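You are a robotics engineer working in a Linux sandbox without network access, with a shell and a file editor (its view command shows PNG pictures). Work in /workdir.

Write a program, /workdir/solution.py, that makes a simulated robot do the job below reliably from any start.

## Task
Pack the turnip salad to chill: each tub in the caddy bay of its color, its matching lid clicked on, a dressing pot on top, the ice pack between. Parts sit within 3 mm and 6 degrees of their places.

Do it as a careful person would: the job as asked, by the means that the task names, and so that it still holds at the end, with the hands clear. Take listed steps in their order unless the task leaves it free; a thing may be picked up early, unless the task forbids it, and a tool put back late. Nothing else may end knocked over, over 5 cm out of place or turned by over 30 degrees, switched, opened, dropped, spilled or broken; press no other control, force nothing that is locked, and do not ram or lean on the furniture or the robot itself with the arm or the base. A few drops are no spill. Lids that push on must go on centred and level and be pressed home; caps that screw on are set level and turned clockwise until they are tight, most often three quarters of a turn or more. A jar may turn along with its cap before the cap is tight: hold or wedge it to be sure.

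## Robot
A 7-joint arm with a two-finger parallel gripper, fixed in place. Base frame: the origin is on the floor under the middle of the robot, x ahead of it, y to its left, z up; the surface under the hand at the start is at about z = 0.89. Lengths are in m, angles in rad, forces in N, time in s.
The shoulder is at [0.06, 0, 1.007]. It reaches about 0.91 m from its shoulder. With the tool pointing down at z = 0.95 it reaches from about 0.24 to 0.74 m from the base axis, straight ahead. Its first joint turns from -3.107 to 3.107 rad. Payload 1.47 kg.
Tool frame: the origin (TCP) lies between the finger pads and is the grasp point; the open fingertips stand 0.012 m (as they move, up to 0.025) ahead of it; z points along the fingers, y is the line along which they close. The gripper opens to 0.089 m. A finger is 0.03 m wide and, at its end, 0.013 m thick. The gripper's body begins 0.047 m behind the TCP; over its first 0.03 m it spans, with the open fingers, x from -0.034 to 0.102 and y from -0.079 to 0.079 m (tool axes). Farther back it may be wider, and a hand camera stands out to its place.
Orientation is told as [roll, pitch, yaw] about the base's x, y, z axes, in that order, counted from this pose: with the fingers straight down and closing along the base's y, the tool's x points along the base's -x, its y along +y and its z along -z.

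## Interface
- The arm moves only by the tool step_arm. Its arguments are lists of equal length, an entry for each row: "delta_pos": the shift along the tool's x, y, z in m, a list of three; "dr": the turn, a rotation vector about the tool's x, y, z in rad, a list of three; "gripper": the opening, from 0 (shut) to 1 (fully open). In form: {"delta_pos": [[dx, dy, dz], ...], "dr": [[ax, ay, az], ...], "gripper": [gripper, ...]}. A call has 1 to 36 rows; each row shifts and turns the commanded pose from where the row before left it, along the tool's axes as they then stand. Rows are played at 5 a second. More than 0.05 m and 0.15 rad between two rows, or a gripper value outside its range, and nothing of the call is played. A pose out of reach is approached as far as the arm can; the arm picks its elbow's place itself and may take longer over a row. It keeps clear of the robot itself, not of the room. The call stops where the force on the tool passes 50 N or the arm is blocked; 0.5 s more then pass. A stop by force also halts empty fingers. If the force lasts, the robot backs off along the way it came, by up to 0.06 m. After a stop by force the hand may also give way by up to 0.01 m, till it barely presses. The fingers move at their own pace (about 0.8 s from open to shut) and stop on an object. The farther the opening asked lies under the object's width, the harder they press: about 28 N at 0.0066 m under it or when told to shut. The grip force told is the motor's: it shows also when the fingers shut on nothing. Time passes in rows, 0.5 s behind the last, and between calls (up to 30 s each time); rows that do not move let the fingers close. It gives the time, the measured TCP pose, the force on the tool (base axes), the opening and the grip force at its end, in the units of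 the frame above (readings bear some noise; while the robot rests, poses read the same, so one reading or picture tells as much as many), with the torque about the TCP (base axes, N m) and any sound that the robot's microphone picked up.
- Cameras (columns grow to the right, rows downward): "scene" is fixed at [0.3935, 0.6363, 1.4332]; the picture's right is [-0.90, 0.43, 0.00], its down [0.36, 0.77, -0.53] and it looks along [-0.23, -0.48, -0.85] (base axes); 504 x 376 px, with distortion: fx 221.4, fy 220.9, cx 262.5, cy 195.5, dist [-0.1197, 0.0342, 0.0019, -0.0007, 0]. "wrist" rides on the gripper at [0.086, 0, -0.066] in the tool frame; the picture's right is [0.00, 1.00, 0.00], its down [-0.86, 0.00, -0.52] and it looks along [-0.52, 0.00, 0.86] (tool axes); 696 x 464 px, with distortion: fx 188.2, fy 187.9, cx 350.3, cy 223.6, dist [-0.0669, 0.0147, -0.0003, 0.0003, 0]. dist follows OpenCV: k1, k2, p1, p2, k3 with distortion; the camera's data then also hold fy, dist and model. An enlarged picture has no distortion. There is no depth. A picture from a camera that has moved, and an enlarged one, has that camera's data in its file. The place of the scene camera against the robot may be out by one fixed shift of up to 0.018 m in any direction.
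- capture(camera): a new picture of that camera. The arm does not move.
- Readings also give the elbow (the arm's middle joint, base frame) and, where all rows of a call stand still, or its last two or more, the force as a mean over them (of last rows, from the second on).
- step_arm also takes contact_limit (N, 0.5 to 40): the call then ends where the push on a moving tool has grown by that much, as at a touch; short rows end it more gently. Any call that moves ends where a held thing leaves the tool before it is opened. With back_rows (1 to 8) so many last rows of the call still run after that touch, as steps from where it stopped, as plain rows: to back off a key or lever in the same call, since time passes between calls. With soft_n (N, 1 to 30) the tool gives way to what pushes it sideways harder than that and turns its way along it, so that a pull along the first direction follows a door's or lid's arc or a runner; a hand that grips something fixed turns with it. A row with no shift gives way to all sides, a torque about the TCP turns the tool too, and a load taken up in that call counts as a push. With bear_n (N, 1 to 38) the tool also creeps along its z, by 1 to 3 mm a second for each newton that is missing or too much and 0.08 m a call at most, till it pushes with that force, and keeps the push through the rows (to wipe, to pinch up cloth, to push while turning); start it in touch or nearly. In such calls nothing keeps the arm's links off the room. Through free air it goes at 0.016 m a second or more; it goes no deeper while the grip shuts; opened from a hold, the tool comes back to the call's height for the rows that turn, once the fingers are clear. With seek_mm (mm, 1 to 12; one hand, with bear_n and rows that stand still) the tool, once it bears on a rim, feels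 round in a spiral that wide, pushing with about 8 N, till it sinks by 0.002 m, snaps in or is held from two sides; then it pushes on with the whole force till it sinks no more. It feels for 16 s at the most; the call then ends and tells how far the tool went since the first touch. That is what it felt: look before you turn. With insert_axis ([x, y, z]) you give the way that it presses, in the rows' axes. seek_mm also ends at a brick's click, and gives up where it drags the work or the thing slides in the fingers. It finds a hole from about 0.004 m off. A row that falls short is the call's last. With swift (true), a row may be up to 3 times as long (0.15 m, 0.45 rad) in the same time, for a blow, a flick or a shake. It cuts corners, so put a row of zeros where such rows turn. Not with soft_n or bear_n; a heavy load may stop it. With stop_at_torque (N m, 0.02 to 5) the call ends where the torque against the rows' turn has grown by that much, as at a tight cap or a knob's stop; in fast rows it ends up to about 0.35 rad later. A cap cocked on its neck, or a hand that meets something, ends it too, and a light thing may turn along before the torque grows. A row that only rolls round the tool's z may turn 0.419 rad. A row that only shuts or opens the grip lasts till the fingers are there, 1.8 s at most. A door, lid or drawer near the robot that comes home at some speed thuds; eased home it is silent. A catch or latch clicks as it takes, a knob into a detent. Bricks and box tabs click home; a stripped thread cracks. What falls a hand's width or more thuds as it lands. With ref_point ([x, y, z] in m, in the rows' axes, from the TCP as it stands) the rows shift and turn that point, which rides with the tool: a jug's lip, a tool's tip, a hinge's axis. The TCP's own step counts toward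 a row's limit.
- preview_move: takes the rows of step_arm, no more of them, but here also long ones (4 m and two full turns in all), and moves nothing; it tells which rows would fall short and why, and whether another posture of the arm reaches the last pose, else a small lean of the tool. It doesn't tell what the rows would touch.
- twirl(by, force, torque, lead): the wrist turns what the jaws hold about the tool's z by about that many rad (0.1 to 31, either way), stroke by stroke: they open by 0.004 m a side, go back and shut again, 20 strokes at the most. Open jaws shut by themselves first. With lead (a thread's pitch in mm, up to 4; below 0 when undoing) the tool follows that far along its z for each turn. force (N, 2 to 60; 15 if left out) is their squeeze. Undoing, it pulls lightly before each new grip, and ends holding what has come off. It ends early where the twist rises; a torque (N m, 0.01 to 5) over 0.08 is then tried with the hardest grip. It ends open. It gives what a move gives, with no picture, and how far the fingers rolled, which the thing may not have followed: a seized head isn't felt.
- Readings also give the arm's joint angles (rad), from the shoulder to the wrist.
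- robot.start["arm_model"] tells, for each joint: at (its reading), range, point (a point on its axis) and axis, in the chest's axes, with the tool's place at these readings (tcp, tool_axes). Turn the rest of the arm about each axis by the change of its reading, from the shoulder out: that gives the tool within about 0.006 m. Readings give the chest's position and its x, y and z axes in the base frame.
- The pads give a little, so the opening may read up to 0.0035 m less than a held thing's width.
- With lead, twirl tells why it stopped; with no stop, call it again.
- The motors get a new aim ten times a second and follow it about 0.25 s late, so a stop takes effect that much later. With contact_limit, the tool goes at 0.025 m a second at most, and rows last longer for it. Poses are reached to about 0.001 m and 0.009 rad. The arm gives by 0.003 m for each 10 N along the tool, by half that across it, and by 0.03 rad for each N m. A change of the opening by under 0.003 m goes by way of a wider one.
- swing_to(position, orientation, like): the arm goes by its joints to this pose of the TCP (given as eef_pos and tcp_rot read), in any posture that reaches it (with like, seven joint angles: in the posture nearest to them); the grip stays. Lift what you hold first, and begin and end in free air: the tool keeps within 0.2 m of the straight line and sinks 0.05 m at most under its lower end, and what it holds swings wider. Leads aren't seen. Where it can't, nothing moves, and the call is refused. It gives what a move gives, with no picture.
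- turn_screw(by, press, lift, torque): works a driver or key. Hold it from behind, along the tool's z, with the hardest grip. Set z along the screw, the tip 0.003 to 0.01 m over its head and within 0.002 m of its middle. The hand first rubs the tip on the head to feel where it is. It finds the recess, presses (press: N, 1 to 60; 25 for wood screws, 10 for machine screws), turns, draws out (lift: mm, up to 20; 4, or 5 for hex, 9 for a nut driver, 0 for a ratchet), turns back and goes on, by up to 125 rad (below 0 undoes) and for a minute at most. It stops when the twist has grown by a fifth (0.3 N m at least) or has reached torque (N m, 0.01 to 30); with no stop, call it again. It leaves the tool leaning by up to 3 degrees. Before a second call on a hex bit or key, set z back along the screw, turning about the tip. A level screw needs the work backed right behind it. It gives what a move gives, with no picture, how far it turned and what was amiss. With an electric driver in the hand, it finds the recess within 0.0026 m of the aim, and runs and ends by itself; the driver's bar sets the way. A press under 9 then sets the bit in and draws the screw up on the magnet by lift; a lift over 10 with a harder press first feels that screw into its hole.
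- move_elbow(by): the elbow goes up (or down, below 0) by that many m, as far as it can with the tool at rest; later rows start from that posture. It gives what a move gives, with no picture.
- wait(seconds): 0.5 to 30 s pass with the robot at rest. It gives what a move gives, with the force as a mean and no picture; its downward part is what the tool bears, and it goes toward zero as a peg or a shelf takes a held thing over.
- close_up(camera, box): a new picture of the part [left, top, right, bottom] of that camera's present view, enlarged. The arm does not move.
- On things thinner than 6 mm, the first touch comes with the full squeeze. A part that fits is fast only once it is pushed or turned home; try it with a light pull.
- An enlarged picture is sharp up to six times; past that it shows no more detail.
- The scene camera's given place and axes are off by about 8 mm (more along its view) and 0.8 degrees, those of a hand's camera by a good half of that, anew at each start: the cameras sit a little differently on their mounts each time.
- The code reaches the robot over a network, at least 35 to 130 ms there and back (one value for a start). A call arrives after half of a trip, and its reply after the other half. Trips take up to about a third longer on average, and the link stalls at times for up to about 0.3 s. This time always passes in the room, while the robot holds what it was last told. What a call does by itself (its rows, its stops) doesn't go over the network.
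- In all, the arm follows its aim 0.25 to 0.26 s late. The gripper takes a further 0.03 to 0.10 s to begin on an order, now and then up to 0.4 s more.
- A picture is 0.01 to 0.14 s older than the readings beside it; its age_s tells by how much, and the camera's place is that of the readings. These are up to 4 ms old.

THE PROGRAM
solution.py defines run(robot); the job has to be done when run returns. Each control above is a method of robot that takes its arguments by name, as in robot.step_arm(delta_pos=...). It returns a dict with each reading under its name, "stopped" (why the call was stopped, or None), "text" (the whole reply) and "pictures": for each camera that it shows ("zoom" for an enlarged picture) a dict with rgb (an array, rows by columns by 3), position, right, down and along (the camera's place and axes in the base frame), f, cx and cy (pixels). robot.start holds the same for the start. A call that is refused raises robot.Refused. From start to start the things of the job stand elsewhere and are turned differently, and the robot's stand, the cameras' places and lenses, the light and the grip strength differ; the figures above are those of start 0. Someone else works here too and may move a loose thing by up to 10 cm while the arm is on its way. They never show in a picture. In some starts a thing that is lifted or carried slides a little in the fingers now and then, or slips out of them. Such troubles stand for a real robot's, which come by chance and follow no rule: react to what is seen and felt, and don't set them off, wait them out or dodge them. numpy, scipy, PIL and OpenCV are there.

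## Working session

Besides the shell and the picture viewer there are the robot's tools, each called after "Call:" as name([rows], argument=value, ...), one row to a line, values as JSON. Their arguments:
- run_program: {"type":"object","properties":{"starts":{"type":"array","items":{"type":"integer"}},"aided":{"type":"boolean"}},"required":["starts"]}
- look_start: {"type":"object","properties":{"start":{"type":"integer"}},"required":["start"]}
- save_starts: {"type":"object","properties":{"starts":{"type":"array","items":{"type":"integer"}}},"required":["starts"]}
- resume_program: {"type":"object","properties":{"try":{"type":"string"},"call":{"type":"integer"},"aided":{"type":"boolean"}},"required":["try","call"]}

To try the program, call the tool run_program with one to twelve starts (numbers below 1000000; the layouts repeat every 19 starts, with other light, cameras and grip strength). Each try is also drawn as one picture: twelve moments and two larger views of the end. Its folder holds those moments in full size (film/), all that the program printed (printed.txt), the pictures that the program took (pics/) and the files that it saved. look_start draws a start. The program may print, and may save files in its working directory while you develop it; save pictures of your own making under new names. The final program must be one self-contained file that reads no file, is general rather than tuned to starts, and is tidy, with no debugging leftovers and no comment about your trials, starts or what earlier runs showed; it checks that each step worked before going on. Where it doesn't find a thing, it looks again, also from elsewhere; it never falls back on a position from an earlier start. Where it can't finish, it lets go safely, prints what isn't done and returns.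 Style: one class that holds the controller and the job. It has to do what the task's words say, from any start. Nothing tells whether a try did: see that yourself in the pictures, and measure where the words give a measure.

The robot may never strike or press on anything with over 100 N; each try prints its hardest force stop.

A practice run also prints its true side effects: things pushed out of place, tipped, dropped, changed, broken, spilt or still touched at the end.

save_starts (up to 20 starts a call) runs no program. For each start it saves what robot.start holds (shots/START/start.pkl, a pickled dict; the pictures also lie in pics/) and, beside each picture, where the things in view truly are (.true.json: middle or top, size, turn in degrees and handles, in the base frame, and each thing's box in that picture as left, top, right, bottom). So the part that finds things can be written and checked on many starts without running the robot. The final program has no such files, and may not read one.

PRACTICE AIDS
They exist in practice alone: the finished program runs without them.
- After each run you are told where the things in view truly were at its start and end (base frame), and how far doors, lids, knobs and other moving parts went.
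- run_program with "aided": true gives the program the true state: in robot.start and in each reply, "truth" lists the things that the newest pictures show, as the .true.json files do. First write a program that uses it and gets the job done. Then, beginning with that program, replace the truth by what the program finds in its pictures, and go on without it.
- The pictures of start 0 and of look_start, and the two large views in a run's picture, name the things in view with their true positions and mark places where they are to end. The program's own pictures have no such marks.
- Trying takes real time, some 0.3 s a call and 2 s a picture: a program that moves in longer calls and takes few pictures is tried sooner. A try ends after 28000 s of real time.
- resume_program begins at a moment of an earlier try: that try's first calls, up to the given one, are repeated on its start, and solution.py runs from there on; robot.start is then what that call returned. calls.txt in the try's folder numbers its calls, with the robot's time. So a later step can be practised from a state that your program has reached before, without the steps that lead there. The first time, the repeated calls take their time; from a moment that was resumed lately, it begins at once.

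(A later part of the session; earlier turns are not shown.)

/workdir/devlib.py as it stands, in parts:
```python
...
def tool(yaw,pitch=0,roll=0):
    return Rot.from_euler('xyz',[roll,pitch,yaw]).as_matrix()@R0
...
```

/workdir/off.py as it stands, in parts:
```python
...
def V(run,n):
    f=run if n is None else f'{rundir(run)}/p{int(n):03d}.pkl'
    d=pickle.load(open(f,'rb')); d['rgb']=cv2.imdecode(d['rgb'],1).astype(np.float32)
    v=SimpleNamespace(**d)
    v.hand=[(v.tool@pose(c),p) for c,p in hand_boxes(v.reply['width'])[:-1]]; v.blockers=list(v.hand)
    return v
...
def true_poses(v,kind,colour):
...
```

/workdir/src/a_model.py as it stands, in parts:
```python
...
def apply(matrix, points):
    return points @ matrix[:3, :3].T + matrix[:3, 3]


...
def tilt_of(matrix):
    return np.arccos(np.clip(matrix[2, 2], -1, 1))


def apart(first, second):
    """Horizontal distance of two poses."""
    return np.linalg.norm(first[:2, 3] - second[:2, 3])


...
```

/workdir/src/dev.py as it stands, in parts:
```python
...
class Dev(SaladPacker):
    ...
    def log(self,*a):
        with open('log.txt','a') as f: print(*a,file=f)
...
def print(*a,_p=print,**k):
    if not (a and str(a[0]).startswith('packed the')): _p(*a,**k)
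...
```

View /workdir/v/a.png

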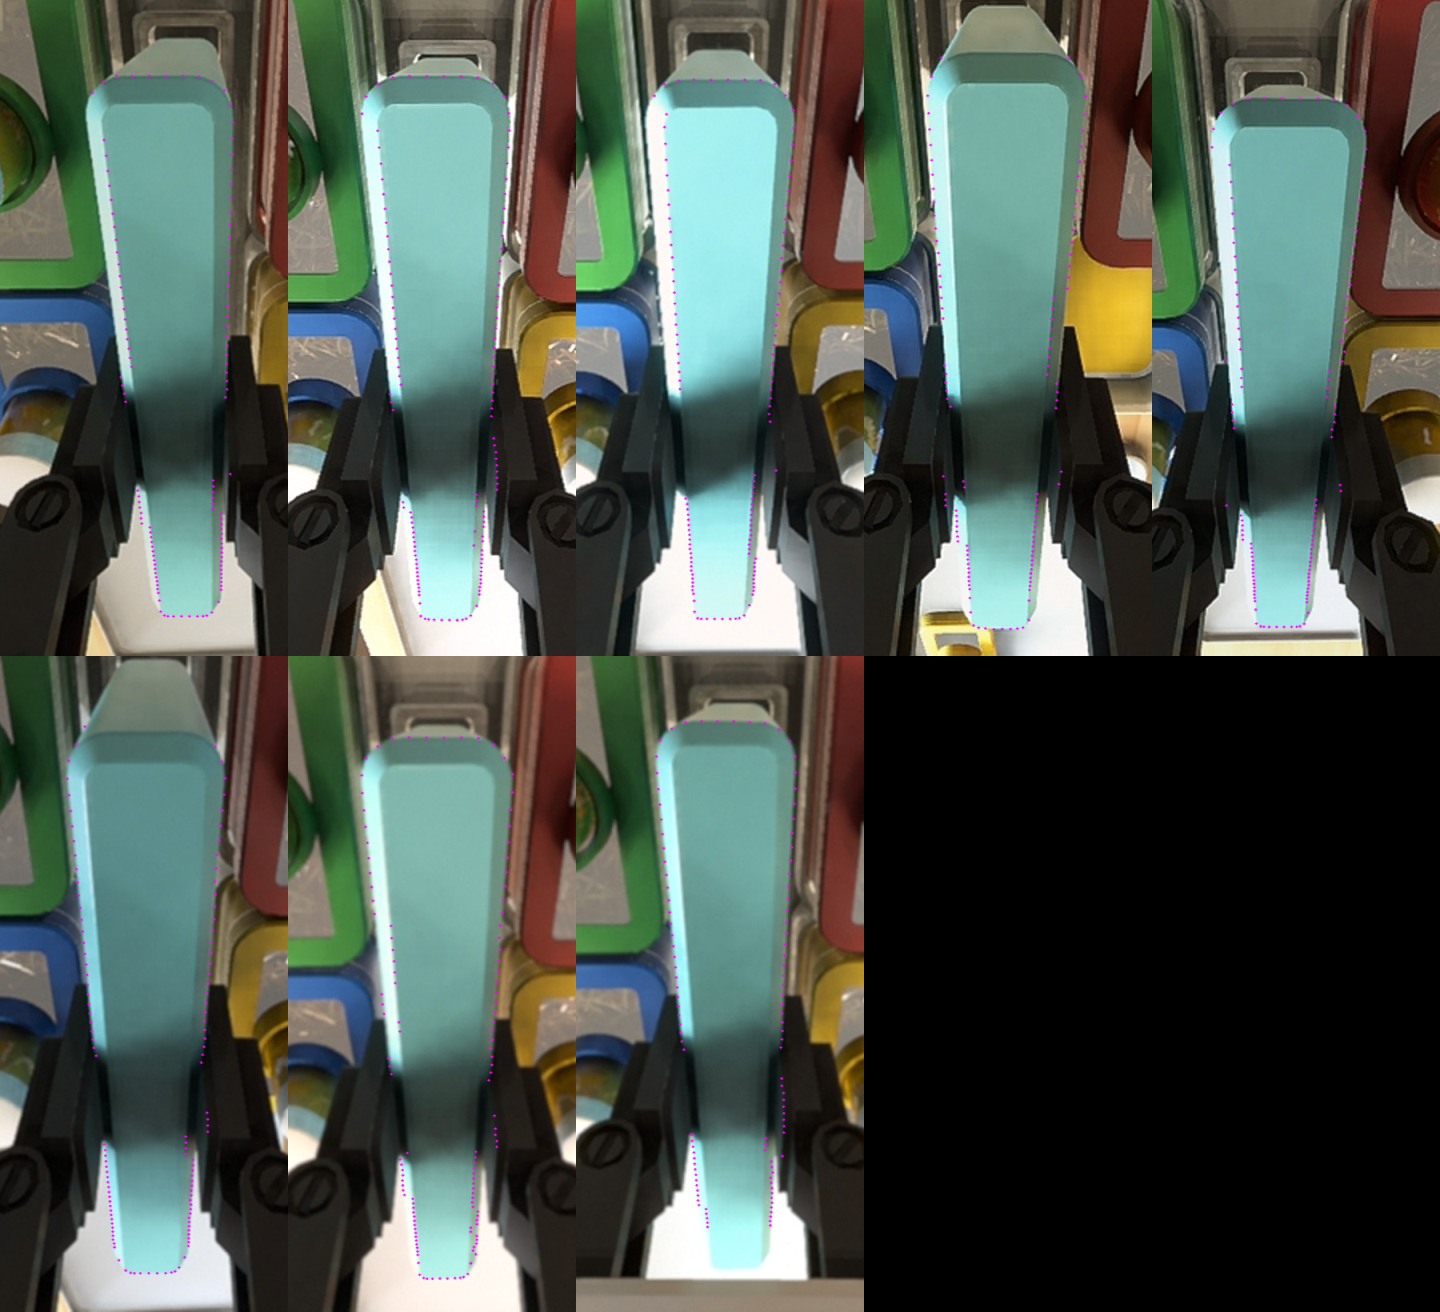

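```bash
cd /workdir; cat > t13.py <<'E'
from off import *
import re
H={'tub':0.026,'lid':0.0103,'pot':0.019,'ice':0.043}
rows=[]
for d in sorted(glob.glob('runs/01[45]*')):
    last=None
    for l in open(d+'/log.txt'):
        if ' hover ' in l: last=None
        m=re.match(r'  p(\d+) grip',l)
        if m and last is None:
            last=1; v=V(d[5:],int(m[1])); k,c=v.parts[v.held][:2]; G=v.tool@v.grip
            T=min(true_poses(v,k,c),key=lambda P:apart(P,v.tool)); t=(min(v.pots_t,key=lambda x:np.linalg.norm(x['centre']-v.tool[:3,3])) if k=='pot' else v.T[{'tub':c+' salad tub','lid':c+' tub lid','ice':'ice pack'}[k]])
            e=(np.array(t['centre'])-apply(G,np.array([0,0,H[k]])))@v.tool[:3,:3]*1000
            rows.append((d[5:],int(m[1]),k,e.round(1),t.get('tilt'),round(np.degrees(tilt_of(G)),1)))
for r in rows:
    if np.abs(r[3]).max()>1.6 or abs(r[4]-r[5])>1.3: print(*r)
pickle.dump(rows,open('v/t13.pkl','wb'))
print([ (r[0],r[1],r[3].tolist()) for r in rows if r[2]=='ice' and np.abs(r[3]).max()<=1.6])
E
python3 t13.py; grep -h -B3 -A8 "slipped" runs/015*/log.txt | cut -c1-260
```

```text
014_start1 52 pot [ 0.3 -0.3  2.5] 0 0.1
014_start1 62 pot [-0.3  0.1  1.7] 0 0.0
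014_start1 75 ice [-0.5  0.3  4.2] 1 0.3
014_start8 66 pot [-0.1 -0.3  3. ] 0 0.1
[('014_start7', 75, [-0.4, -0.1, 0.5])]
STEP pack green tub True call 87 t 128.8 cpu 22 elb 1.21 j1 1.46
  p25 update blue tub True sc 1.00 sp 0.09 z 0.8941 tilt 0.0 err [0.2 0.1 0.1] yaw -0.3 truetilt 0
[98 t142.8] [0.0106, 0.4952, 1.0419] [0.3, -0.4, 1.5] 0.0001 ['stopped in row 7: the held thing left the tool; the commanded pose is now the measured one']
TROUBLE call 98 t 142.8: the blue tub slipped out of the fingers
STEP pack blue tub False call 98 t 142.8 cpu 23 elb 1.21 j1 1.46
  p27 update blue tub True sc 1.00 sp 0.09 z 0.8941 tilt 0.0 err [ 0.1 -0.4  0.1] yaw -0.1 truetilt 0
  p29 update blue bay True sc 1.00 sp 0.10 z 0.8993 tilt 0.0 err [ 0.6 -0.5  0.3] yaw -0.0 truetilt 0
  p30 grip blue tub d [-0.6  0.1  0.5] [-0.2 -0.4  0.1] pitch 0.0 err [0.1 0.  0. ] yaw -0.3 truetilt 0
  lower True off [ 0.   0.4 -0.5] F [-0.1, -0.9, -0.8] [-0.05, -0.07, -0.01]
  p31 update blue tub True sc 1.00 sp 0.10 z 0.8993 tilt 0.0 err [-0.1 -0.4  0.3] yaw 0.0 truetilt 0
STEP pack blue tub True call 116 t 169.9 cpu 27 elb 1.21 j1 1.46
  p32 update red lid True sc 0.94 sp 0.08 z 0.8941 tilt 0.0 err [ 0.1 -0.4  0.4] yaw -0.1 truetilt 0
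--
  p75 update blue lid True sc 1.00 sp 0.07 z 0.9431 tilt 0.0 err [-0.2 -0.9 -0.6] yaw -0.0 truetilt 0
  p76 update ice pack True sc 1.00 sp 0.28 z 0.8939 tilt 0.0 err [ 0.   0.2 -0.1] yaw -0.4 truetilt 0
[351 t462.9] [0.6448, 0.0899, 1.0879] [0.9, 1.7, 0.3] 0.0 ['stopped in row 7: the held thing left the tool; the commanded pose is now the measured one']
TROUBLE call 351 t 462.9: the ice pack slipped out of the fingers
STEP pack ice pack False call 351 t 462.9 cpu 67 elb 1.14 j1 2.09
  p78 update red lid True sc 0.98 sp 0.07 z 0.9431 tilt 0.0 err [ 0.  -0.3 -0.6] yaw -0.3 truetilt 0
  p79 update yellow lid True sc 0.93 sp 0.07 z 0.9431 tilt 0.0 err [-0.4 -0.3 -0.6] yaw -0.1 truetilt 0
  p80 update green lid True sc 0.99 sp 0.07 z 0.9431 tilt 0.0 err [ 0.4  0.3 -0.6] yaw -0.0 truetilt 0
  p81 update blue lid True sc 1.00 sp 0.07 z 0.9431 tilt 0.0 err [-0.2 -0.8 -0.6] yaw 0.0 truetilt 0
  p82 update ice pack True sc 0.99 sp 0.30 z 0.8939 tilt 0.0 err [ 0.6 -0.3 -0.1] yaw 0.1 truetilt 0
  p84 grip ice pack d [-0.8 -0.4  2.3] [0.1 0.2 0. ] pitch -0.0 err [-0.2 -0.6  0.5] yaw -0.4 truetilt 0
  lower True off [ 0.2 -1.1 -0.1] F [0.6, -0.6, -2.7] [-0.01, -0.01, -0.01]
```

```bash
cd /workdir; sed -i "s/if ' hover ' in l: last=None/if l.startswith('STEP'): last=None/" t13.py; python3 t13.py | cut -c1-1500
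```

```text
014_start1 52 pot [ 0.3 -0.3  2.5] 0 0.1
014_start1 62 pot [-0.3  0.1  1.7] 0 0.0
014_start1 75 ice [-0.5  0.3  4.2] 1 0.3
014_start8 66 pot [-0.1 -0.3  3. ] 0 0.1
015_start11 18 tub [ 0.3 -0.3  6.3] 0 0.3
015_start14 18 tub [-0. -0.  7.] 0 0.2
015_start14 50 lid [-0.5 -0.  -2.1] 4 0.4
015_start14 84 ice [-0.7  0.2  2.8] 0 0.1
015_start6 68 ice [ 2.6 -0.2 -4.1] 0 0.3
015_start9 25 tub [0.5 0.6 7.3] 0 0.3
015_start9 78 ice [0.4 0.1 7.2] 1 0.4
[('014_start7', 75, [-0.4, -0.1, 0.5]), ('015_start11', 84, [-0.2, -0.6, 0.3]), ('015_start13', 76, [-0.0, 0.2, 0.6]), ('015_start15', 78, [0.0, -0.5, -0.6]), ('015_start16', 76, [-0.5, -0.4, -0.5]), ('015_start17', 78, [0.4, -0.4, 1.3]), ('015_start2', 76, [-0.2, -0.1, 0.0]), ('015_start2', 85, [-0.6, -0.2, 0.4]), ('015_start2', 94, [-0.6, 0.0, 0.4]), ('015_start2', 103, [-0.8, -0.5, -0.5]), ('015_start2', 112, [-1.6, -0.2, 0.5]), ('015_start3', 76, [-0.2, -0.5, 0.6]), ('015_start4', 76, [-0.1, -0.5, 0.6]), ('015_start4', 85, [-0.1, 0.2, 0.5]), ('015_start4', 94, [0.4, 0.0, 0.4]), ('015_start4', 103, [0.2, -0.3, 0.9]), ('015_start4', 112, [0.6, -0.3, 0.7]), ('015_start5', 81, [-0.4, -0.6, -0.6]), ('015_start5', 90, [-0.7, -0.3, -0.3]), ('015_start6', 85, [0.3, 0.2, 0.5]), ('015_start6', 94, [-0.4, 0.3, -0.7])]
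```

```bash
cd /workdir; grep -B4 -A5 "p50 grip" runs/015_start14/log.txt | cut -c1-200;  grep -B3 -A2 "p68 grip" runs/015_start6/log.txt | cut -c1-200; grep -h "TRUTH" runs/015*/log.txt | grep -v "ice pack" | cut -c1-160; grep "lower False" runs/015*/log.txt | wc -l; for s in 2 3 4 5 6 9 11 13 14 15 16 17; do grep -B1 "lower False" runs/015_start$s/log.txt | grep -A1 "grip" | grep -v "^--" | paste - - | grep -v "ice pack" | cut -c1-220; done
```

```text
  p46 update green lid True sc 0.99 sp 0.07 z 0.9431 tilt 0.0 err [ 0.2  0.2 -0.6] yaw -0.1 truetilt 0
STEP pack green lid True call 227 t 296.1 cpu 34 elb 1.14 j1 2.09
  p47 update blue lid True sc 0.89 sp 0.07 z 0.8939 tilt 0.0 err [0.3 0.2 0.2] yaw -0.3 truetilt 0
  p49 update blue tub True sc 0.99 sp 0.15 z 0.8991 tilt 0.0 err [-0.2  0.   0.1] yaw -0.1 truetilt 0
  p50 grip blue lid d [ 0.5  0.2 -1.2] [-0.1  3.7 -0.2] pitch 0.1 err [ 0.2 -0.4 -0.8] yaw -0.3 truetilt 4
[248 t326.5] [0.5079, 0.1386, 0.9791] [-3.9, -2.4, 14.5] 0.0378 ['heard: snap']
  lower True off [ 0.2  0.3 -0.3] F [-1.4, 0.3, 10.0] [-0.04, 0.25, 0.0]
  p51 update blue lid True sc 1.00 sp 0.07 z 0.9431 tilt 0.0 err [-0.   0.3 -0.6] yaw -0.2 truetilt 0
STEP pack blue lid True call 253 t 331.4 cpu 40 elb 1.14 j1 2.09
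  p52 update pot for the red lid True sc 1.00 sp 0.09 z 0.8939 tilt 0.0 err [-0.3 -0.1 -0.1] yaw 0.0 truetilt 0
  p65 update blue lid True sc 1.00 sp 0.07 z 0.9430 tilt 0.0 err [ 0.2 -0.2 -0.7] yaw 0.2 truetilt 0
  p66 update ice pack True sc 0.93 sp 0.28 z 0.8898 tilt 0.0 err [-0.8 -1.7 -4.2] yaw -0.1 truetilt 0
  unwind [ 0.88 -0.32 -0.6   2.01 -0.18  1.4  -0.52] [ 0.26 -0.25 -0.07  1.98 -0.02  1.42 -0.66] 2.9 
  p68 grip ice pack d [-11.   -1.6   2. ] [ 0.4 -2.1  0.3] pitch 0.0 err [ 7.6 -9.4 -6.1] yaw 0.3 truetilt 0
  lower False off [ 1.  -0.  12.9] F [0.1, -0.8, -2.4] [-0.03, 0.01, -0.08]
  p69 grip ice pack d [ 0.2  0.1 -0.4] [-0.   0.7 -0. ] pitch 0.04 err [ 7.6 -9.4 -6.1] yaw -0.2 truetilt 2
  TRUTH moved red tub lid [0.852, -0.048, 0.904] [0.822, -0.05, 0.904] -44.0 0 call 136
48
  p13 grip red tub d [0.1 0.1 0.1] [-0.  0. -0.] pitch 0.0 err [-0.3 -0.3 -0.1] yaw 0.4 truetilt 0	  lower False off [-0.7  0.5  3.9] F [2.1, -0.7, -1.4] [-0.04, -0.08, 0.0]
  p45 grip green lid d [-0.7  0.3  0.1] [-0.2 -0.1  0.1] pitch 0.01 err [-0.4  0.1  0.4] yaw 0.4 truetilt 0	  lower False off [0.6 0.6 4.6] F [-1.2, 0.6, 0.0] [-0.01, -0.02, 0.0]
  p33 grip red lid d [0.  0.1 0.2] [ 0.2 -0.1 -0.1] pitch 0.0 err [-0.1  0.5  0.2] yaw 0.4 truetilt 0	  lower False off [-0.1  0.2  4.8] F [0.1, -0.1, 0.1] [0.0, 0.01, -0.02]
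  p28 grip blue tub d [0.1 0.  0.3] [-0.1  0.1  0.1] pitch 0.0 err [-0.4  0.5  0.4] yaw -0.3 truetilt 0	  lower False off [ 0.8 -0.6  3.6] F [-0.6, 0.2, -1.4] [-0.02, 0.02, -0.05]
```

```bash
cd /workdir && cat build.sh && wc -l src/*.py && cat src/a_model.py
```

```text
#!/bin/bash
cd /workdir
if [ "$1" = final ]; then cat src/a_model.py src/b_hand.py src/c_job.py > solution.py
else cat src/a_model.py src/b_hand.py src/c_job.py src/dev.py $@ > solution.py; fi
python3 -c "import ast;ast.parse(open('solution.py').read())"
  395 src/a_model.py
   62 src/b_hand.py
  670 src/c_job.py
   94 src/dev.py
   15 src/x_geo.py
 1236 total
"""Packs the salad caddy: tubs into their bays, lids on, dressing pots on top, ice pack between.

Every part is found with the hand camera (colour templates, then a fit of its outline), and the
camera's mount is calibrated on the caddy's bays first. Lengths are in m, poses are 4x4 matrices,
and a part's origin is the middle of its foot.
"""
import itertools
from collections import namedtuple
from contextlib import suppress
from functools import lru_cache
from types import SimpleNamespace

import cv2
import numpy as np
from scipy.ndimage import gaussian_filter1d
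from scipy.optimize import least_squares
from scipy.spatial.transform import Rotation

# A prism with a rounded-rectangle section: half length, half width, corner radius, z range.
Prism = namedtuple("Prism", "a b r low high")
# An edge of a part, rounded with the radius bead about the height z. It shows as a change of colour
# while the view leans (outward / upward) between lo and hi; side is 1 where the part's colour lies
# inside of it and -1 where it lies outside.
Outline = namedtuple("Outline", "a b r z bead side lo hi")

INF = np.inf
COLOURS = ("red", "yellow", "green", "blue")
COUNTER = 0.89       # rough height of the counter; the calibration measures it
TRAY_FLOOR = 0.004   # above the counter
BAY_FLOOR = 0.0092   # above the counter
LID_SEAT = 0.044     # foot of a clicked lid above the foot of its tub
LID_DECK = 0.0106    # flat top of a lid above its foot
RISE = {"tub": 0.0, "lid": LID_SEAT, "pot": LID_DECK}   # of a packed part above what it stands on

SOLIDS = {
    "bay": [Prism(0.0545, 0.0335, 0.016, -BAY_FLOOR, 0.022)],
    "tub": [Prism(0.05, 0.028, 0.012, 0, 0.052)],
    "lid": [Prism(0.053, 0.031, 0.015, 0, LID_DECK), Prism(0.0195, 0.0195, 0.0195, LID_DECK, 0.0207)],
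    "pot": [Prism(0.0155, 0.0155, 0.0155, 0, 0.038)],
    "ice": [Prism(0.08, 0.011, 0.004, 0, 0.086)],
}
OUTLINES = {
    "bay": [Outline(0.047, 0.0249, 0.0102, -0.0006, 0.0008, 1, -INF, 0.22)],
    "tub": [Outline(0.0501, 0.028, 0.0123, 0.05, 0.0025, 1, -INF, 0.05),
            Outline(0.05, 0.0281, 0.0125, 0.0029, 0, 1, 0.15, INF),
            Outline(0.0481, 0.0262, 0.0108, 0.0519, 0.0005, -1, 0.15, INF)],
    "lid": [Outline(0.053, 0.0311, 0.0153, 0.0089, 0.0021, 1, -INF, 0.02),
            Outline(0.041, 0.019, 0.0034, 0.0109, 0, -1, -INF, INF),
            Outline(0.0528, 0.0309, 0.015, 0, 0, 1, 0.1, INF)],
    "pot": [Outline(0.0155, 0.0155, 0.0155, 0.0373, 0, 1, -INF, 0.15),
            Outline(0.0156, 0.0156, 0.0156, 0.029, 0, 1, 0.4, INF),
            Outline(0.0152, 0.0152, 0.0152, 0.0022, 0, 1, 0.4, INF)],
    "ice": [Outline(0.08, 0.011, 0.006, 0.0804, 0.0058, 1, -INF, 0.15),
            Outline(0.0799, 0.0111, 0.0062, 0.0054, 0.0054, 1, 0.1, INF)],
}
# Hue range (degrees), least saturation, and a linear RGB mix that is high for each colour.
PAINTS = {
    "red": ((-25, 17), 0.2, (1.0, -1.6, 0.6)),
    "yellow": ((37, 70), 0.48, (-0.4, 1.4, -1.0)),
    "green": ((70, 150), 0.15, (-0.7, 1.0, -0.3)),
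    "blue": ((195, 270), 0.1, (-0.5, -0.5, 1.0)),
    "mint": ((115, 196), 0.07, (-1.0, 0.6, 0.4)),
    "salad": ((16, 56), 0.28, None),
}


# ---------------------------------------------------------------- geometry

def pose(position=(0, 0, 0), yaw=0.0, pitch=0.0, roll=0.0):
    matrix = np.eye(4)
    matrix[:3, :3] = Rotation.from_euler("xyz", [roll, pitch, yaw]).as_matrix()
    matrix[:3, 3] = position
    return matrix


def nudged(matrix, step):
    """The pose shifted by step[:3] and turned by step[3:], both in its own axes."""
    change = np.eye(4)
    change[:3, :3] = Rotation.from_rotvec(step[3:]).as_matrix()
    change[:3, 3] = step[:3]
    return matrix @ change


def raised(matrix, height):
    return pose((0, 0, height)) @ matrix


def apply(matrix, points):
    return points @ matrix[:3, :3].T + matrix[:3, 3]


def unapply(matrix, points):
    return (points - matrix[:3, 3]) @ matrix[:3, :3]


def yaw_of(matrix):
    return np.arctan2(matrix[1, 0], matrix[0, 0])


def tilt_of(matrix):
    return np.arccos(np.clip(matrix[2, 2], -1, 1))


def apart(first, second):
    """Horizontal distance of two poses."""
    return np.linalg.norm(first[:2, 3] - second[:2, 3])


def middle_of(poses):
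    """The level pose amid four that stand two by two, with its x along theirs."""
    middle = np.mean([p[:3, 3] for p in poses], axis=0)
    offsets = np.array([p[:2, 3] for p in poses]) - middle[:2]
    along = np.sign(offsets @ poses[0][:2, 0]) @ offsets
    return pose(middle, wrap(np.arctan2(along[1], along[0]), np.pi))


def planar_change(before, after):
    """The shift and turn on the counter that takes the first poses' places nearest to the second's."""
    old, new = (np.array([complex(*p[:2, 3]) for p in poses]) for poses in (before, after))
    turn = np.angle(np.vdot(old - old.mean(), new - new.mean()))
    shift = new.mean() - old.mean() * np.exp(1j * turn)
    return pose((shift.real, shift.imag, 0), turn)


def turn_between(first, second):
    return Rotation.from_matrix(first[:3, :3].T @ second[:3, :3]).as_rotvec()


def wrap(angle, period=2 * np.pi):
    return (angle + period / 2) % period - period / 2


def unit(vectors):
    return vectors / np.linalg.norm(vectors, axis=-1, keepdims=True)


def outside(shape, x, y):
    """Signed distance from the rounded rectangle of a prism or outline."""
    dx, dy = np.abs(x) - shape.a + shape.r, np.abs(y) - shape.b + shape.r
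    return np.hypot(np.maximum(dx, 0), np.maximum(dy, 0)) + np.minimum(np.maximum(dx, dy), 0) - shape.r


def clearance(prism, points):
    """Signed distance of points (in the prism's frame) from the prism."""
    z = points[..., 2]
    return np.maximum(outside(prism, points[..., 0], points[..., 1]), np.maximum(prism.low - z, z - prism.high))


@lru_cache(maxsize=None)
def loop(a, b, r, z, spacing):
    """Points round a rounded rectangle, with their outward normals."""
    def spread(length):
        count = int(np.ceil(length / spacing))
        return (np.arange(count) + 0.5) / max(count, 1) * 2 - 1

    rows = []
    for sign in (1, -1):
        rows += [(t * (a - r), sign * b, z, 0, sign, 0) for t in spread(2 * (a - r))]
        rows += [(sign * a, t * (b - r), z, sign, 0, 0) for t in spread(2 * (b - r))]
    for sx, sy in itertools.product((1, -1), repeat=2):
        for t in (spread(np.pi / 2 * r) + 1) * np.pi / 4:
            nx, ny = sx * np.cos(t), sy * np.sin(t)
            rows.append((sx * (a - r) + r * nx, sy * (b - r) + r * ny, z, nx, ny, 0))
    rows = np.array(rows, float)
    return rows[:, :3], rows[:, 3:]


def skin(kind):
    """Points on the upper and lower edges of a part."""
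    return np.vstack([loop(p.a, p.b, p.r, z, 0.012)[0] for p in SOLIDS[kind] for z in (p.low, p.high)])


# ---------------------------------------------------------------- pictures

def camera_pose(picture):
    matrix = pose(picture["position"])
    axes = np.stack([picture["right"], picture["down"], picture["along"]], axis=1)
    matrix[:3, :3] = Rotation.from_matrix(axes).as_matrix()
    return matrix


def make_view(picture, camera):
    return SimpleNamespace(
        rgb=np.asarray(picture["rgb"], np.float32), camera=camera, blockers=[],
        focal=np.array([picture["f"], picture.get("fy", picture["f"])]),
        centre=np.array([picture["cx"], picture["cy"]]), dist=picture.get("dist", np.zeros(5)))


def project(view, points):
    """Pixels of points in the base frame; far outside the picture for those behind the camera."""
    local = unapply(view.camera, points)
    depth = np.maximum(local[..., 2], 1e-4)
    x, y = local[..., 0] / depth, local[..., 1] / depth
    r2 = np.minimum(x * x + y * y, 25)
    k1, k2, p1, p2, k3 = view.dist
    radial = 1 + r2 * (k1 + r2 * (k2 + r2 * k3))
    u = x * radial + 2 * p1 * x * y + p2 * (r2 + 2 * x * x)
    v = y * radial + 2 * p2 * x * y + p1 * (r2 + 2 * y * y)
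    return np.where(r2[..., None] < 25, np.stack([u, v], axis=-1) * view.focal + view.centre, -1e4)


def sample(view, points):
    """Colours at a two-dimensional array of points; black outside the picture."""
    return cv2.remap(view.rgb, project(view, points).astype(np.float32), None, cv2.INTER_LINEAR)


def in_sight(view, points, own=()):
    """Which points lie in the picture and behind none of the view's blockers or of own prisms."""
    pixels = project(view, points)
    height, width = view.rgb.shape[:2]
    seen = np.all((pixels > 4) & (pixels < [width - 5, height - 5]), axis=1)
    share = np.linspace(0.12, 1, 40)[:, None, None] ** 2
    rays = points + share * (view.camera[:3, 3] - points)
    for place, prism in itertools.chain(view.blockers, own):
        seen &= clearance(prism, unapply(place, rays)).min(axis=0) > 0.001
    return seen


def ramp(value, low, high):
    return np.clip((value - low) / (high - low), 0, 1)


def painted(rgb, colour):
    """How well each pixel has the colour, from 0 to 1. Over-exposed pixels need less saturation."""
    hue, saturation, value = cv2.split(cv2.cvtColor(rgb, cv2.COLOR_RGB2HSV))
    if colour == "white":
        return ramp(-saturation, -0.36, -0.24) * ramp(value, 70, 120)
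    (low, high), least, _ = PAINTS[colour]
    least = least * (1 - 0.8 * ramp(rgb[..., 1], 205, 250))
    off = np.abs(wrap(hue - (low + high) / 2, 360)) - (high - low) / 2
    return ramp(-off, -3, 3) * ramp(saturation / least, 0.8, 1.2) * ramp(value, 15, 35)


def tint(rgb, colour):
    """How strongly each pixel leans to the colour, whatever its brightness."""
    return rgb @ np.float32(PAINTS[colour][2]) / (rgb.sum(axis=-1) + 30)


def fading(inner, outer):
    """How much a tint fades from inner to outer, from 0 (hardly) to 1 (by more than half)."""
    return ramp((inner - outer) / (np.maximum(inner, 0) + 0.015), 0.15, 0.55)


def spot(view, kind, colour, centre, radius, foot):
    """Rough poses, with scores and the best first, of parts that stand at this height near centre."""
    cell = 0.001 if kind == "pot" else 0.002
    edge = OUTLINES[kind][0]
    border = int((np.hypot(edge.a, edge.b) + 0.01) / cell)
    steps = np.arange(-int(radius / cell) - border, int(radius / cell) + border + 1) * cell
    x, y = np.meshgrid(centre[0] + steps, centre[1] + steps)
    rgb = sample(view, np.stack([x, y, np.full_like(x, foot + edge.z)], axis=-1))
    paint = painted(rgb, colour).astype(np.float32)
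    side = int(2 * edge.a / cell) if kind != "pot" else int(edge.a / cell)
    likely = cv2.blur(paint, (side, side)) > {"tub": 0.04, "pot": 0.7}.get(kind, 0.08)
    stride = 1 if kind == "pot" else 2
    rows, columns = np.nonzero(likely[border:-border:stride, border:-border:stride])
    at = (rows * stride + border) * len(steps) + columns * stride + border
    if not len(at):
        return []

    def values(image, points, yaw=0.0):
        offsets = np.rint(apply(pose(yaw=yaw), points) / cell).astype(int)
        return image.ravel()[at[:, None] + offsets[:, 1] * len(steps) + offsets[:, 0]]

    rim, outward = loop(edge.a, edge.b, edge.r, 0, 0.004 if kind == "pot" else 0.008)

    def band(inset):
        return rim - inset * outward

    yaws = np.arange(0, np.pi, np.pi / 24)
    if kind == "pot":
        yaws = np.zeros(1)
        grey = cv2.GaussianBlur(rgb[..., 2], (0, 0), 0.8)
        gx, gy = cv2.Sobel(grey, -1, 1, 0) / 8, cv2.Sobel(grey, -1, 0, 1) / 8
        size = np.hypot(gx, gy) + 3
        step = values(gx / size, rim) * outward[:, 0] + values(gy / size, rim) * outward[:, 1]
        even = values(paint * 3 / size, np.vstack([band(0.005), band(0.011)])).mean(axis=1)
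        scores = [np.abs(step).mean(axis=1) * np.sqrt(even)]
    elif kind == "tub":
        wide = cv2.dilate(paint, np.ones((3, 3)))
        salad = painted(rgb, "salad") * (1 - 0.7 * paint)
        scores = [values(wide, band(0.002), yaw).mean(axis=1) ** 2 * values(salad, band(0.016), yaw).mean(axis=1)
                  * (1 - 0.5 * values(paint, band(-0.006), yaw).mean(axis=1)) for yaw in yaws]
    else:
        tints, scores = tint(rgb, colour), []
        for yaw in yaws:
            inner = values(tints, band(0.005), yaw)
            score = (values(paint, band(0.005), yaw) * fading(inner, values(tints, band(-0.005), yaw))).mean(axis=1)
            if kind == "lid":
                ends = np.abs(rim[:, 0]) > 0.024
                score *= fading(inner[:, ends], values(tints, band(0.019)[ends], yaw)).mean(axis=1)
            else:
                score *= values(paint, rim[::2] * (0.6, 0.2, 0), yaw).mean(axis=1)
            scores.append(score)
    best, best_yaw = np.max(scores, axis=0), yaws[np.argmax(scores, axis=0)]
    x, y = x.ravel()[at], y.ravel()[at]
    found = []
    while len(found) < (10 if kind == "pot" else 3) and best.max() > 0.3:
        i = best.argmax()
        found.append((best[i], pose((x[i], y[i], foot), best_yaw[i])))
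        best[np.hypot(x - x[i], y - y[i]) < max(0.025, 0.8 * edge.a)] = 0
    return found


def find_edges(view, kind, colour, place, reach):
    """Looks for the part's colour edges within reach of where this pose puts them.

    Gives, for each outline point in sight: the point (part's frame), the direction across the line
    of sight in which it was sought, where the edge was met (base frame), and whether there was one.
    """
    eye = view.camera[:3, 3]
    rows = []
    for edge in OUTLINES[kind]:
        points, outward = loop(edge.a, edge.b, edge.r, edge.z, 0.0015 if kind == "pot" else 0.0025)
        to_eye = unapply(place, eye) - points
        lean = np.sum(to_eye * outward, axis=1) / np.maximum(to_eye[:, 2], 1e-6)
        normals = outward * edge.side
        table = np.column_stack([points - edge.bead * normals, normals, np.full(len(points), edge.bead)])
        rows.append(table[(lean > edge.lo) & (lean < edge.hi)])
    rows = np.vstack(rows)
    rows = rows[in_sight(view, apply(place, rows[:, :3]), [(place, prism) for prism in SOLIDS[kind][1:]])]
    if len(rows) < 12:
        return None
    cores, normals, beads = rows[:, :3], rows[:, 3:6] @ place[:3, :3].T, rows[:, 6]
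    points = apply(place, cores)
    along = np.cross(place[:3, 2], normals)
    across = unit(np.cross(along, eye - points))
    across *= np.sign(np.sum(across * normals, axis=1, keepdims=True))
    pixel = np.median(unapply(view.camera, points)[:, 2]) / view.focal[0]
    blur = max(0.00025, 0.9 * pixel, reach / 12)
    step = blur / 2
    offsets = np.arange(-int(reach / step) - 8, int(reach / step) + 9) * step
    lines = points[:, None] + (offsets + beads[:, None])[..., None] * across[:, None]
    profile = sum(sample(view, lines + shift * along[:, None]) for shift in (-0.0006, 0, 0.0006)) / 3
    slope = gaussian_filter1d(profile, 2, axis=1, order=1) * 5
    if colour == "white":
        strength = np.linalg.norm(slope, axis=-1)
        merit = np.minimum(strength, 15 + 0.2 * strength)
    else:
        strength = -slope @ PAINTS[colour][2]
        inner, outer = np.roll(profile, 6, axis=1), np.roll(profile, -6, axis=1)
        merit = strength * painted(inner, colour) * (0.2 + 0.8 * fading(tint(inner, colour), tint(outer, colour)))
    peak = (strength >= np.roll(strength, 1, axis=1)) & (strength > np.roll(strength, -1, axis=1))
    merit = merit * peak * (np.abs(offsets) <= reach)
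    index = np.arange(len(points))
    at = np.clip((merit * np.exp(-(offsets / reach) ** 2)).argmax(axis=1), 1, len(offsets) - 2)
    before, middle, after = (strength[index, at + k] for k in (-1, 0, 1))
    fraction = np.clip(0.5 * (before - after) / np.minimum(before - 2 * middle + after, -1e-6), -0.5, 0.5)
    met = points + (offsets[at] + fraction * step)[:, None] * across
    return SimpleNamespace(points=cores, across=across, met=met, found=merit[index, at] > 6, pixel=pixel,
                           sides=np.rint(np.arctan2(rows[:, 4], rows[:, 3]) / (np.pi / 2)).astype(int) % 4)


def misfit(edges, place):
    return np.sum((apply(place, edges.points) - edges.met) * edges.across, axis=1)


def fit(view, kind, colour, guess, doubt, reach=0.006, frame=None):
    """Fits a part's pose to its edges, from a guess whose spread is doubt along and about the frame's axes.

    Gives the pose, the share of the outline in sight that fits (short sides count about as much as
    long ones), and the horizontal uncertainty.
    """
    place, total = guess, np.zeros(6)
    within = np.eye(4) if frame is None else np.linalg.inv(frame) @ guess
    axes = within[:3, :3]
    motion = np.block([[axes, np.cross(within[:3, 3], axes.T).T], [np.zeros((3, 3)), axes]])
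    prior = motion.T @ np.diag(1 / np.square(doubt)) @ motion
    for width in (reach, 0.6 * reach, 0.002, 0.0012, 0.0012):
        edges = find_edges(view, kind, colour, place, width)
        if edges is None:
            return SimpleNamespace(pose=guess, score=0.0, spread=INF)
        for scale in (width / 2, width / 4, width / 6, width / 6):
            error = misfit(edges, place)
            across = edges.across @ place[:3, :3]
            jacobian = np.hstack([across, np.cross(edges.points, across)])
            weight = edges.found / (1 + (error / scale) ** 2) ** 2 / 0.0005 ** 2
            information = jacobian.T @ (jacobian * weight[:, None]) + prior
            step = -np.linalg.solve(information, jacobian.T @ (weight * error) + prior @ total)
            place, total = nudged(place, step), total + step
    fits = edges.found / (1 + (misfit(edges, place) / max(0.0007, 0.85 * edges.pixel)) ** 4)
    top = OUTLINES[kind][0].z
    sway = np.array([(1, 0, 0, 0, top, 0), (0, 1, 0, -top, 0, 0)])
    spread = np.sqrt(np.linalg.eigvalsh(sway @ np.linalg.inv(information) @ sway.T).max())
    score = np.average(fits, weights=1 / np.maximum(np.bincount(edges.sides), 16)[edges.sides])
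    return SimpleNamespace(pose=place, score=score, spread=spread)


def standing(view, kind, place, floor):
    """The level pose at this height in which the part's top shows where it does in the given pose."""
    rise = OUTLINES[kind][0].z
    top = apply(place, np.array([0, 0, rise]))
    sight = top - view.camera[:3, 3]
    top += sight * (floor + rise - top[2]) / min(sight[2], -0.01)
    return pose((top[0], top[1], floor), yaw_of(place))
```

```bash
cd /workdir && cat src/b_hand.py && cat src/dev.py
```

```text
# ---------------------------------------------------------------- the hand and the arm

FULL_OPENING = 0.0888
DOWN = np.diag([-1.0, 1.0, -1.0, 1.0])   # the tool's axes at zero roll, pitch and yaw
WRIST_BACK, WRIST_ASIDE = 0.2468, 0.076  # from the TCP to the wrist's bend
STRETCH = 0.634                          # the farthest that bend is taken from the shoulder
TWIST = 2.5                              # the farthest the last joint is turned from its middle
# Per part: width between the pads, opening to come down with, opening to let go with.
JAWS = {"tub": (0.056, 0.072, 0.066), "lid": (0.038, 0.054, 0.047),
        "pot": (0.031, 0.045, 0.04), "ice": (0.022, 0.04, 0.031)}
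# Per part: how far above its seat it enters the bay, tub, ring or slot.
ENTRY = {"tub": 0.022, "lid": 0.009, "pot": 0.011, "ice": 0.022}


def fingertip(opening):
    """How far the fingertips stand ahead of the TCP; they swing on 55 mm links."""
    return np.sqrt(0.055 ** 2 - (opening / 2 - 0.0089) ** 2) - 0.03


def hand_boxes(opening):
    """The hand as (centre, prism) in the tool's frame; the camera's housing comes last."""
    tip = fingertip(opening)
    boxes = []
    for sign in (1, -1):
        boxes.append(((0, sign * (opening / 2 + 0.0065), 0), Prism(0.0155, 0.0065, 0.001, tip - 0.04, tip)))
        boxes.append(((0, sign * (opening / 2 + 0.019), 0), Prism(0.0155, 0.016, 0.001, tip - 0.08, tip - 0.04)))
    return boxes + [((0, 0, 0), Prism(0.036, 0.055, 0.01, -0.16, -0.047)),
                    ((-0.055, 0, 0), Prism(0.021, 0.03, 0.001, -0.16, -0.08)),
                    ((0.086, 0, 0), Prism(0.018, 0.022, 0.001, -0.09, -0.047))]


@lru_cache(maxsize=None)
def hand_skin(opening):
    return np.vstack([loop(p.a, p.b, p.r, z, 0.012)[0] + centre for centre, p in hand_boxes(opening)
                      for z in np.linspace(p.low, p.high, 4)])


def tool_angles(tool):
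    """Yaw, pitch and roll of a tool pose, as the robot counts them."""
    return Rotation.from_matrix((tool @ DOWN)[:3, :3]).as_euler("xyz")[::-1]


def grasps(kind):
    """Tool poses in the part's frame that hold it, each with its cost."""
    tip = fingertip(JAWS[kind][0])
    yaws = np.arange(0, 2 * np.pi, np.pi / 12 if kind in ("lid", "pot") else np.pi)
    for yaw, pitch in itertools.product(yaws, np.arange(-0.3, 0.71, 0.1)):
        lean = abs(pitch) + 1e-9
        if kind == "lid":
            # The pads' lower corners pass the ring's middle just above the deck.
            corner = min(0.015 * np.cos(lean), 0.003 / np.tan(lean))
            ahead = np.sign(pitch) * (corner - 0.015 * np.cos(lean))
            height = LID_DECK + 0.0012 + 0.015 * np.sin(lean)
        else:
            lowest, pinch = {"tub": (0.0265, 0.05), "pot": (0.016, 0.033), "ice": (0.06, 0.074)}[kind]
            height = lowest + 0.015 * np.sin(lean)
            ahead = -(pinch - height) * np.tan(pitch)
        tips = pose(yaw=yaw) @ pose((ahead, 0, height), pitch=pitch) @ DOWN
        askew = 0.3 * abs(wrap(yaw, np.pi)) if kind == "lid" else 0
        yield 4 * lean + (0.5 if pitch < -0.01 else 0) + askew, nudged(tips, (0, 0, -tip, 0, 0, 0))


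import pickle, time, traceback
class Dev(SaladPacker):
    SAVE=True; VERB=False
    def __init__(self, robot):
        self.elb=9; self.n=0; self.T={}; self.calls=0; self.pots_t=[]; self.j1=0
        super().__init__(robot)
    def read(self, reply):
        super().read(reply); self.calls+=1
        self.truth(reply); self.elb=min(self.elb,reply['elbow'][2]); self.j1=max(self.j1,reply['joint angles'][0])
        extra=[l for l in reply['text'].split('\n') if l.split(':')[0] not in ('time','eef_pos','tcp_rot','wrist_force','ft_torque','width','grasp_force','joint angles','elbow',"joints allow a turn about the tool's z of",'chest position','chest axes','mean force') and 'changed by as much' not in l]
        if extra or self.VERB: self.log(f"[{self.calls-1} t{reply['time']}]",reply['eef_pos'],reply['wrist_force'],reply['width'],extra)
    def log(self,*a):
        with open('log.txt','a') as f: print(*a,file=f)
    def truth(self,reply):
        t=reply.get('truth')
        if t:
            self.pots_t=[x for x in t if x['name']=='dressing pot'] or self.pots_t
            for x in t:
                o=self.T.get(x['name'])
                if o and x['name']!='dressing pot' and 'centre' in x and not (self.held and self.held.colour+' ' in x['name'].replace('ice','mint')):
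                    d=np.linalg.norm(np.subtract(x['centre'],o['centre']))
                    if d>.004 and x['name']!=getattr(self,'lastheld',None): self.log('  TRUTH moved',x['name'],o['centre'],x['centre'],x.get('yaw'),x.get('tilt'),'call',self.calls)
                self.T[x['name']]=x
    def true_err(self,part,P):
        if not self.T or P is None: return ''
        h={'tub':0.026,'lid':0.0103,'pot':0.019,'ice':0.043,'bay':0}[part.kind]; c=apply(P,np.array([0,0,h]))
        if part.kind=='pot':
            if not self.pots_t: return ''
            t=min(self.pots_t,key=lambda x:np.linalg.norm(c-x['centre']))
        else: t=self.T.get({'tub':part.colour+' salad tub','lid':part.colour+' tub lid','ice':'ice pack','bay':'stoneware caddy'}[part.kind])
        if t is None: return ''
        tc=np.array(t['centre'])
        if part.kind=='bay':
            a,b=dict(zip(COLOURS,[(-1,1),(1,1),(-1,-1),(1,-1)]))[part.colour]; tc=apply(pose(tc,np.radians(t['yaw'])),np.array([a*.0545,b*.058,-0.006]))
        return f"err {np.round((c-tc)*1000,1)} yaw {0 if part.kind=='pot' else np.degrees(wrap(yaw_of(P)-np.radians(t['yaw']),np.pi)):.1f} truetilt {t.get('tilt')}"
    def picture(self, points):
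        orig=self.robot.close_up; me=self
        class R:
            def close_up(s,**k):
                r=orig(**k); me.truth(r); me.calls+=1; return r
        rb=self.robot; self.robot=R()
        try: view=super().picture(points)
        finally: self.robot=rb
        view.n=self.n; self.n+=1
        if self.SAVE:
            d=dict(vars(view)); d.pop('hand'); d.pop('blockers'); d['rgb']=cv2.imencode('.jpg',view.rgb.astype(np.uint8),[1,97,cv2.IMWRITE_JPEG_SAMPLING_FACTOR,cv2.IMWRITE_JPEG_SAMPLING_FACTOR_444])[1]
            d.update(parts={p.name:(p.kind,p.colour,p.pose,p.packed) for p in self.parts},held=self.held and self.held.name,grip=self.grip,counter=self.counter,mount=self.mount,
                     reply={k:v for k,v in self.reply.items() if k!='pictures'},T=dict(self.T),pots_t=self.pots_t,why=[f.name for f in traceback.extract_stack()[-6:-1]],call=self.calls-1)
            pickle.dump(d,open(f'p{view.n:03d}.pkl','wb'))
        return view
    def measure(self, view, part, guess):
        r=super().measure(view,part,guess); self.lastm=r
        if traceback.extract_stack()[-2].name=='pick': self.log(f'  p{view.n} hover {part.name} sc {r.score:.2f} off {apart(r.pose,guess)*1000:.1f}')
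        return r
    def update(self, view, part):
        ok=super().update(view,part); r=self.lastm
        self.log(f'  p{view.n} update {part.name} {ok} sc {r.score:.2f} sp {r.spread*1000:.2f} z {r.pose[2,3]:.4f} tilt {np.degrees(tilt_of(r.pose)):.1f}',self.true_err(part,r.pose)); return ok
    def discover(self, view, part, centre, rise=0):
        P=super().discover(view,part,centre,rise)
        if P is not None: self.log(f'  p{view.n} discover {part.name} {np.round(P[:3,3],3)}',self.true_err(part,P))
        return P
    def calibrate(self):
        global least_squares
        ls=least_squares
        def spy(*a,**k):
            s=ls(*a,**k); self.log('  calib',np.round(s.x[:7]*1000,2),np.percentile(np.abs(s.fun),[50,85,95]).round(2)); return s
        least_squares=spy
        try: super().calibrate()
        finally: least_squares=ls
    def sight_bays(self):
        s=super().sight_bays(); self.log('  sights',len(s)); return s
    def unwind(self):
        j=self.reply['joint angles']; t=self.reply['time']; super().unwind()
        if self.reply['time']!=t: self.log('  unwind',np.round(j,2),np.round(self.reply['joint angles'],2),round(self.reply['time']-t,1),'held' if self.held else '')
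    def check_grip(self):
        g=self.grip; self.lastheld={'tub':self.held.colour+' salad tub','lid':self.held.colour+' tub lid'}.get(self.held.kind,'ice pack')
        try: super().check_grip()
        finally:
            d=self.grip@np.linalg.inv(g)
            self.log(f'  p{self.n-1} grip {self.held.name} d',np.round((self.grip[:3,3]-g[:3,3])*1000,1),np.round(np.degrees(Rotation.from_matrix(d[:3,:3]).as_rotvec()),1),'pitch',np.round(tool_angles(self.tool)[1],2),self.true_err(self.held,self.tool@self.grip))
    def lower(self,part,drop):
        ok=super().lower(part,drop); self.log(f'  lower {ok} off',np.round((self.tool[:3,3]-drop[:3,3])*1000,1),'F',self.reply['wrist_force'],self.reply['ft_torque']); return ok
    def attempt(self,step,*a):
        def spy(*a):
            try: step(*a)
            except Exception as e: self.log(f'TROUBLE call {self.calls-1} t {self.reply["time"]}:',e); raise
        ok=super().attempt(spy,*a)
        self.log('STEP',step.__name__,a[0].name if a else '',ok,f"call {self.calls-1} t {self.reply['time']} cpu {time.process_time():.0f} elb {self.elb:.2f} j1 {self.j1:.2f}"); return ok
def print(*a,_p=print,**k):
    if not (a and str(a[0]).startswith('packed the')): _p(*a,**k)
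def run(robot):
    Dev(robot).run()
```

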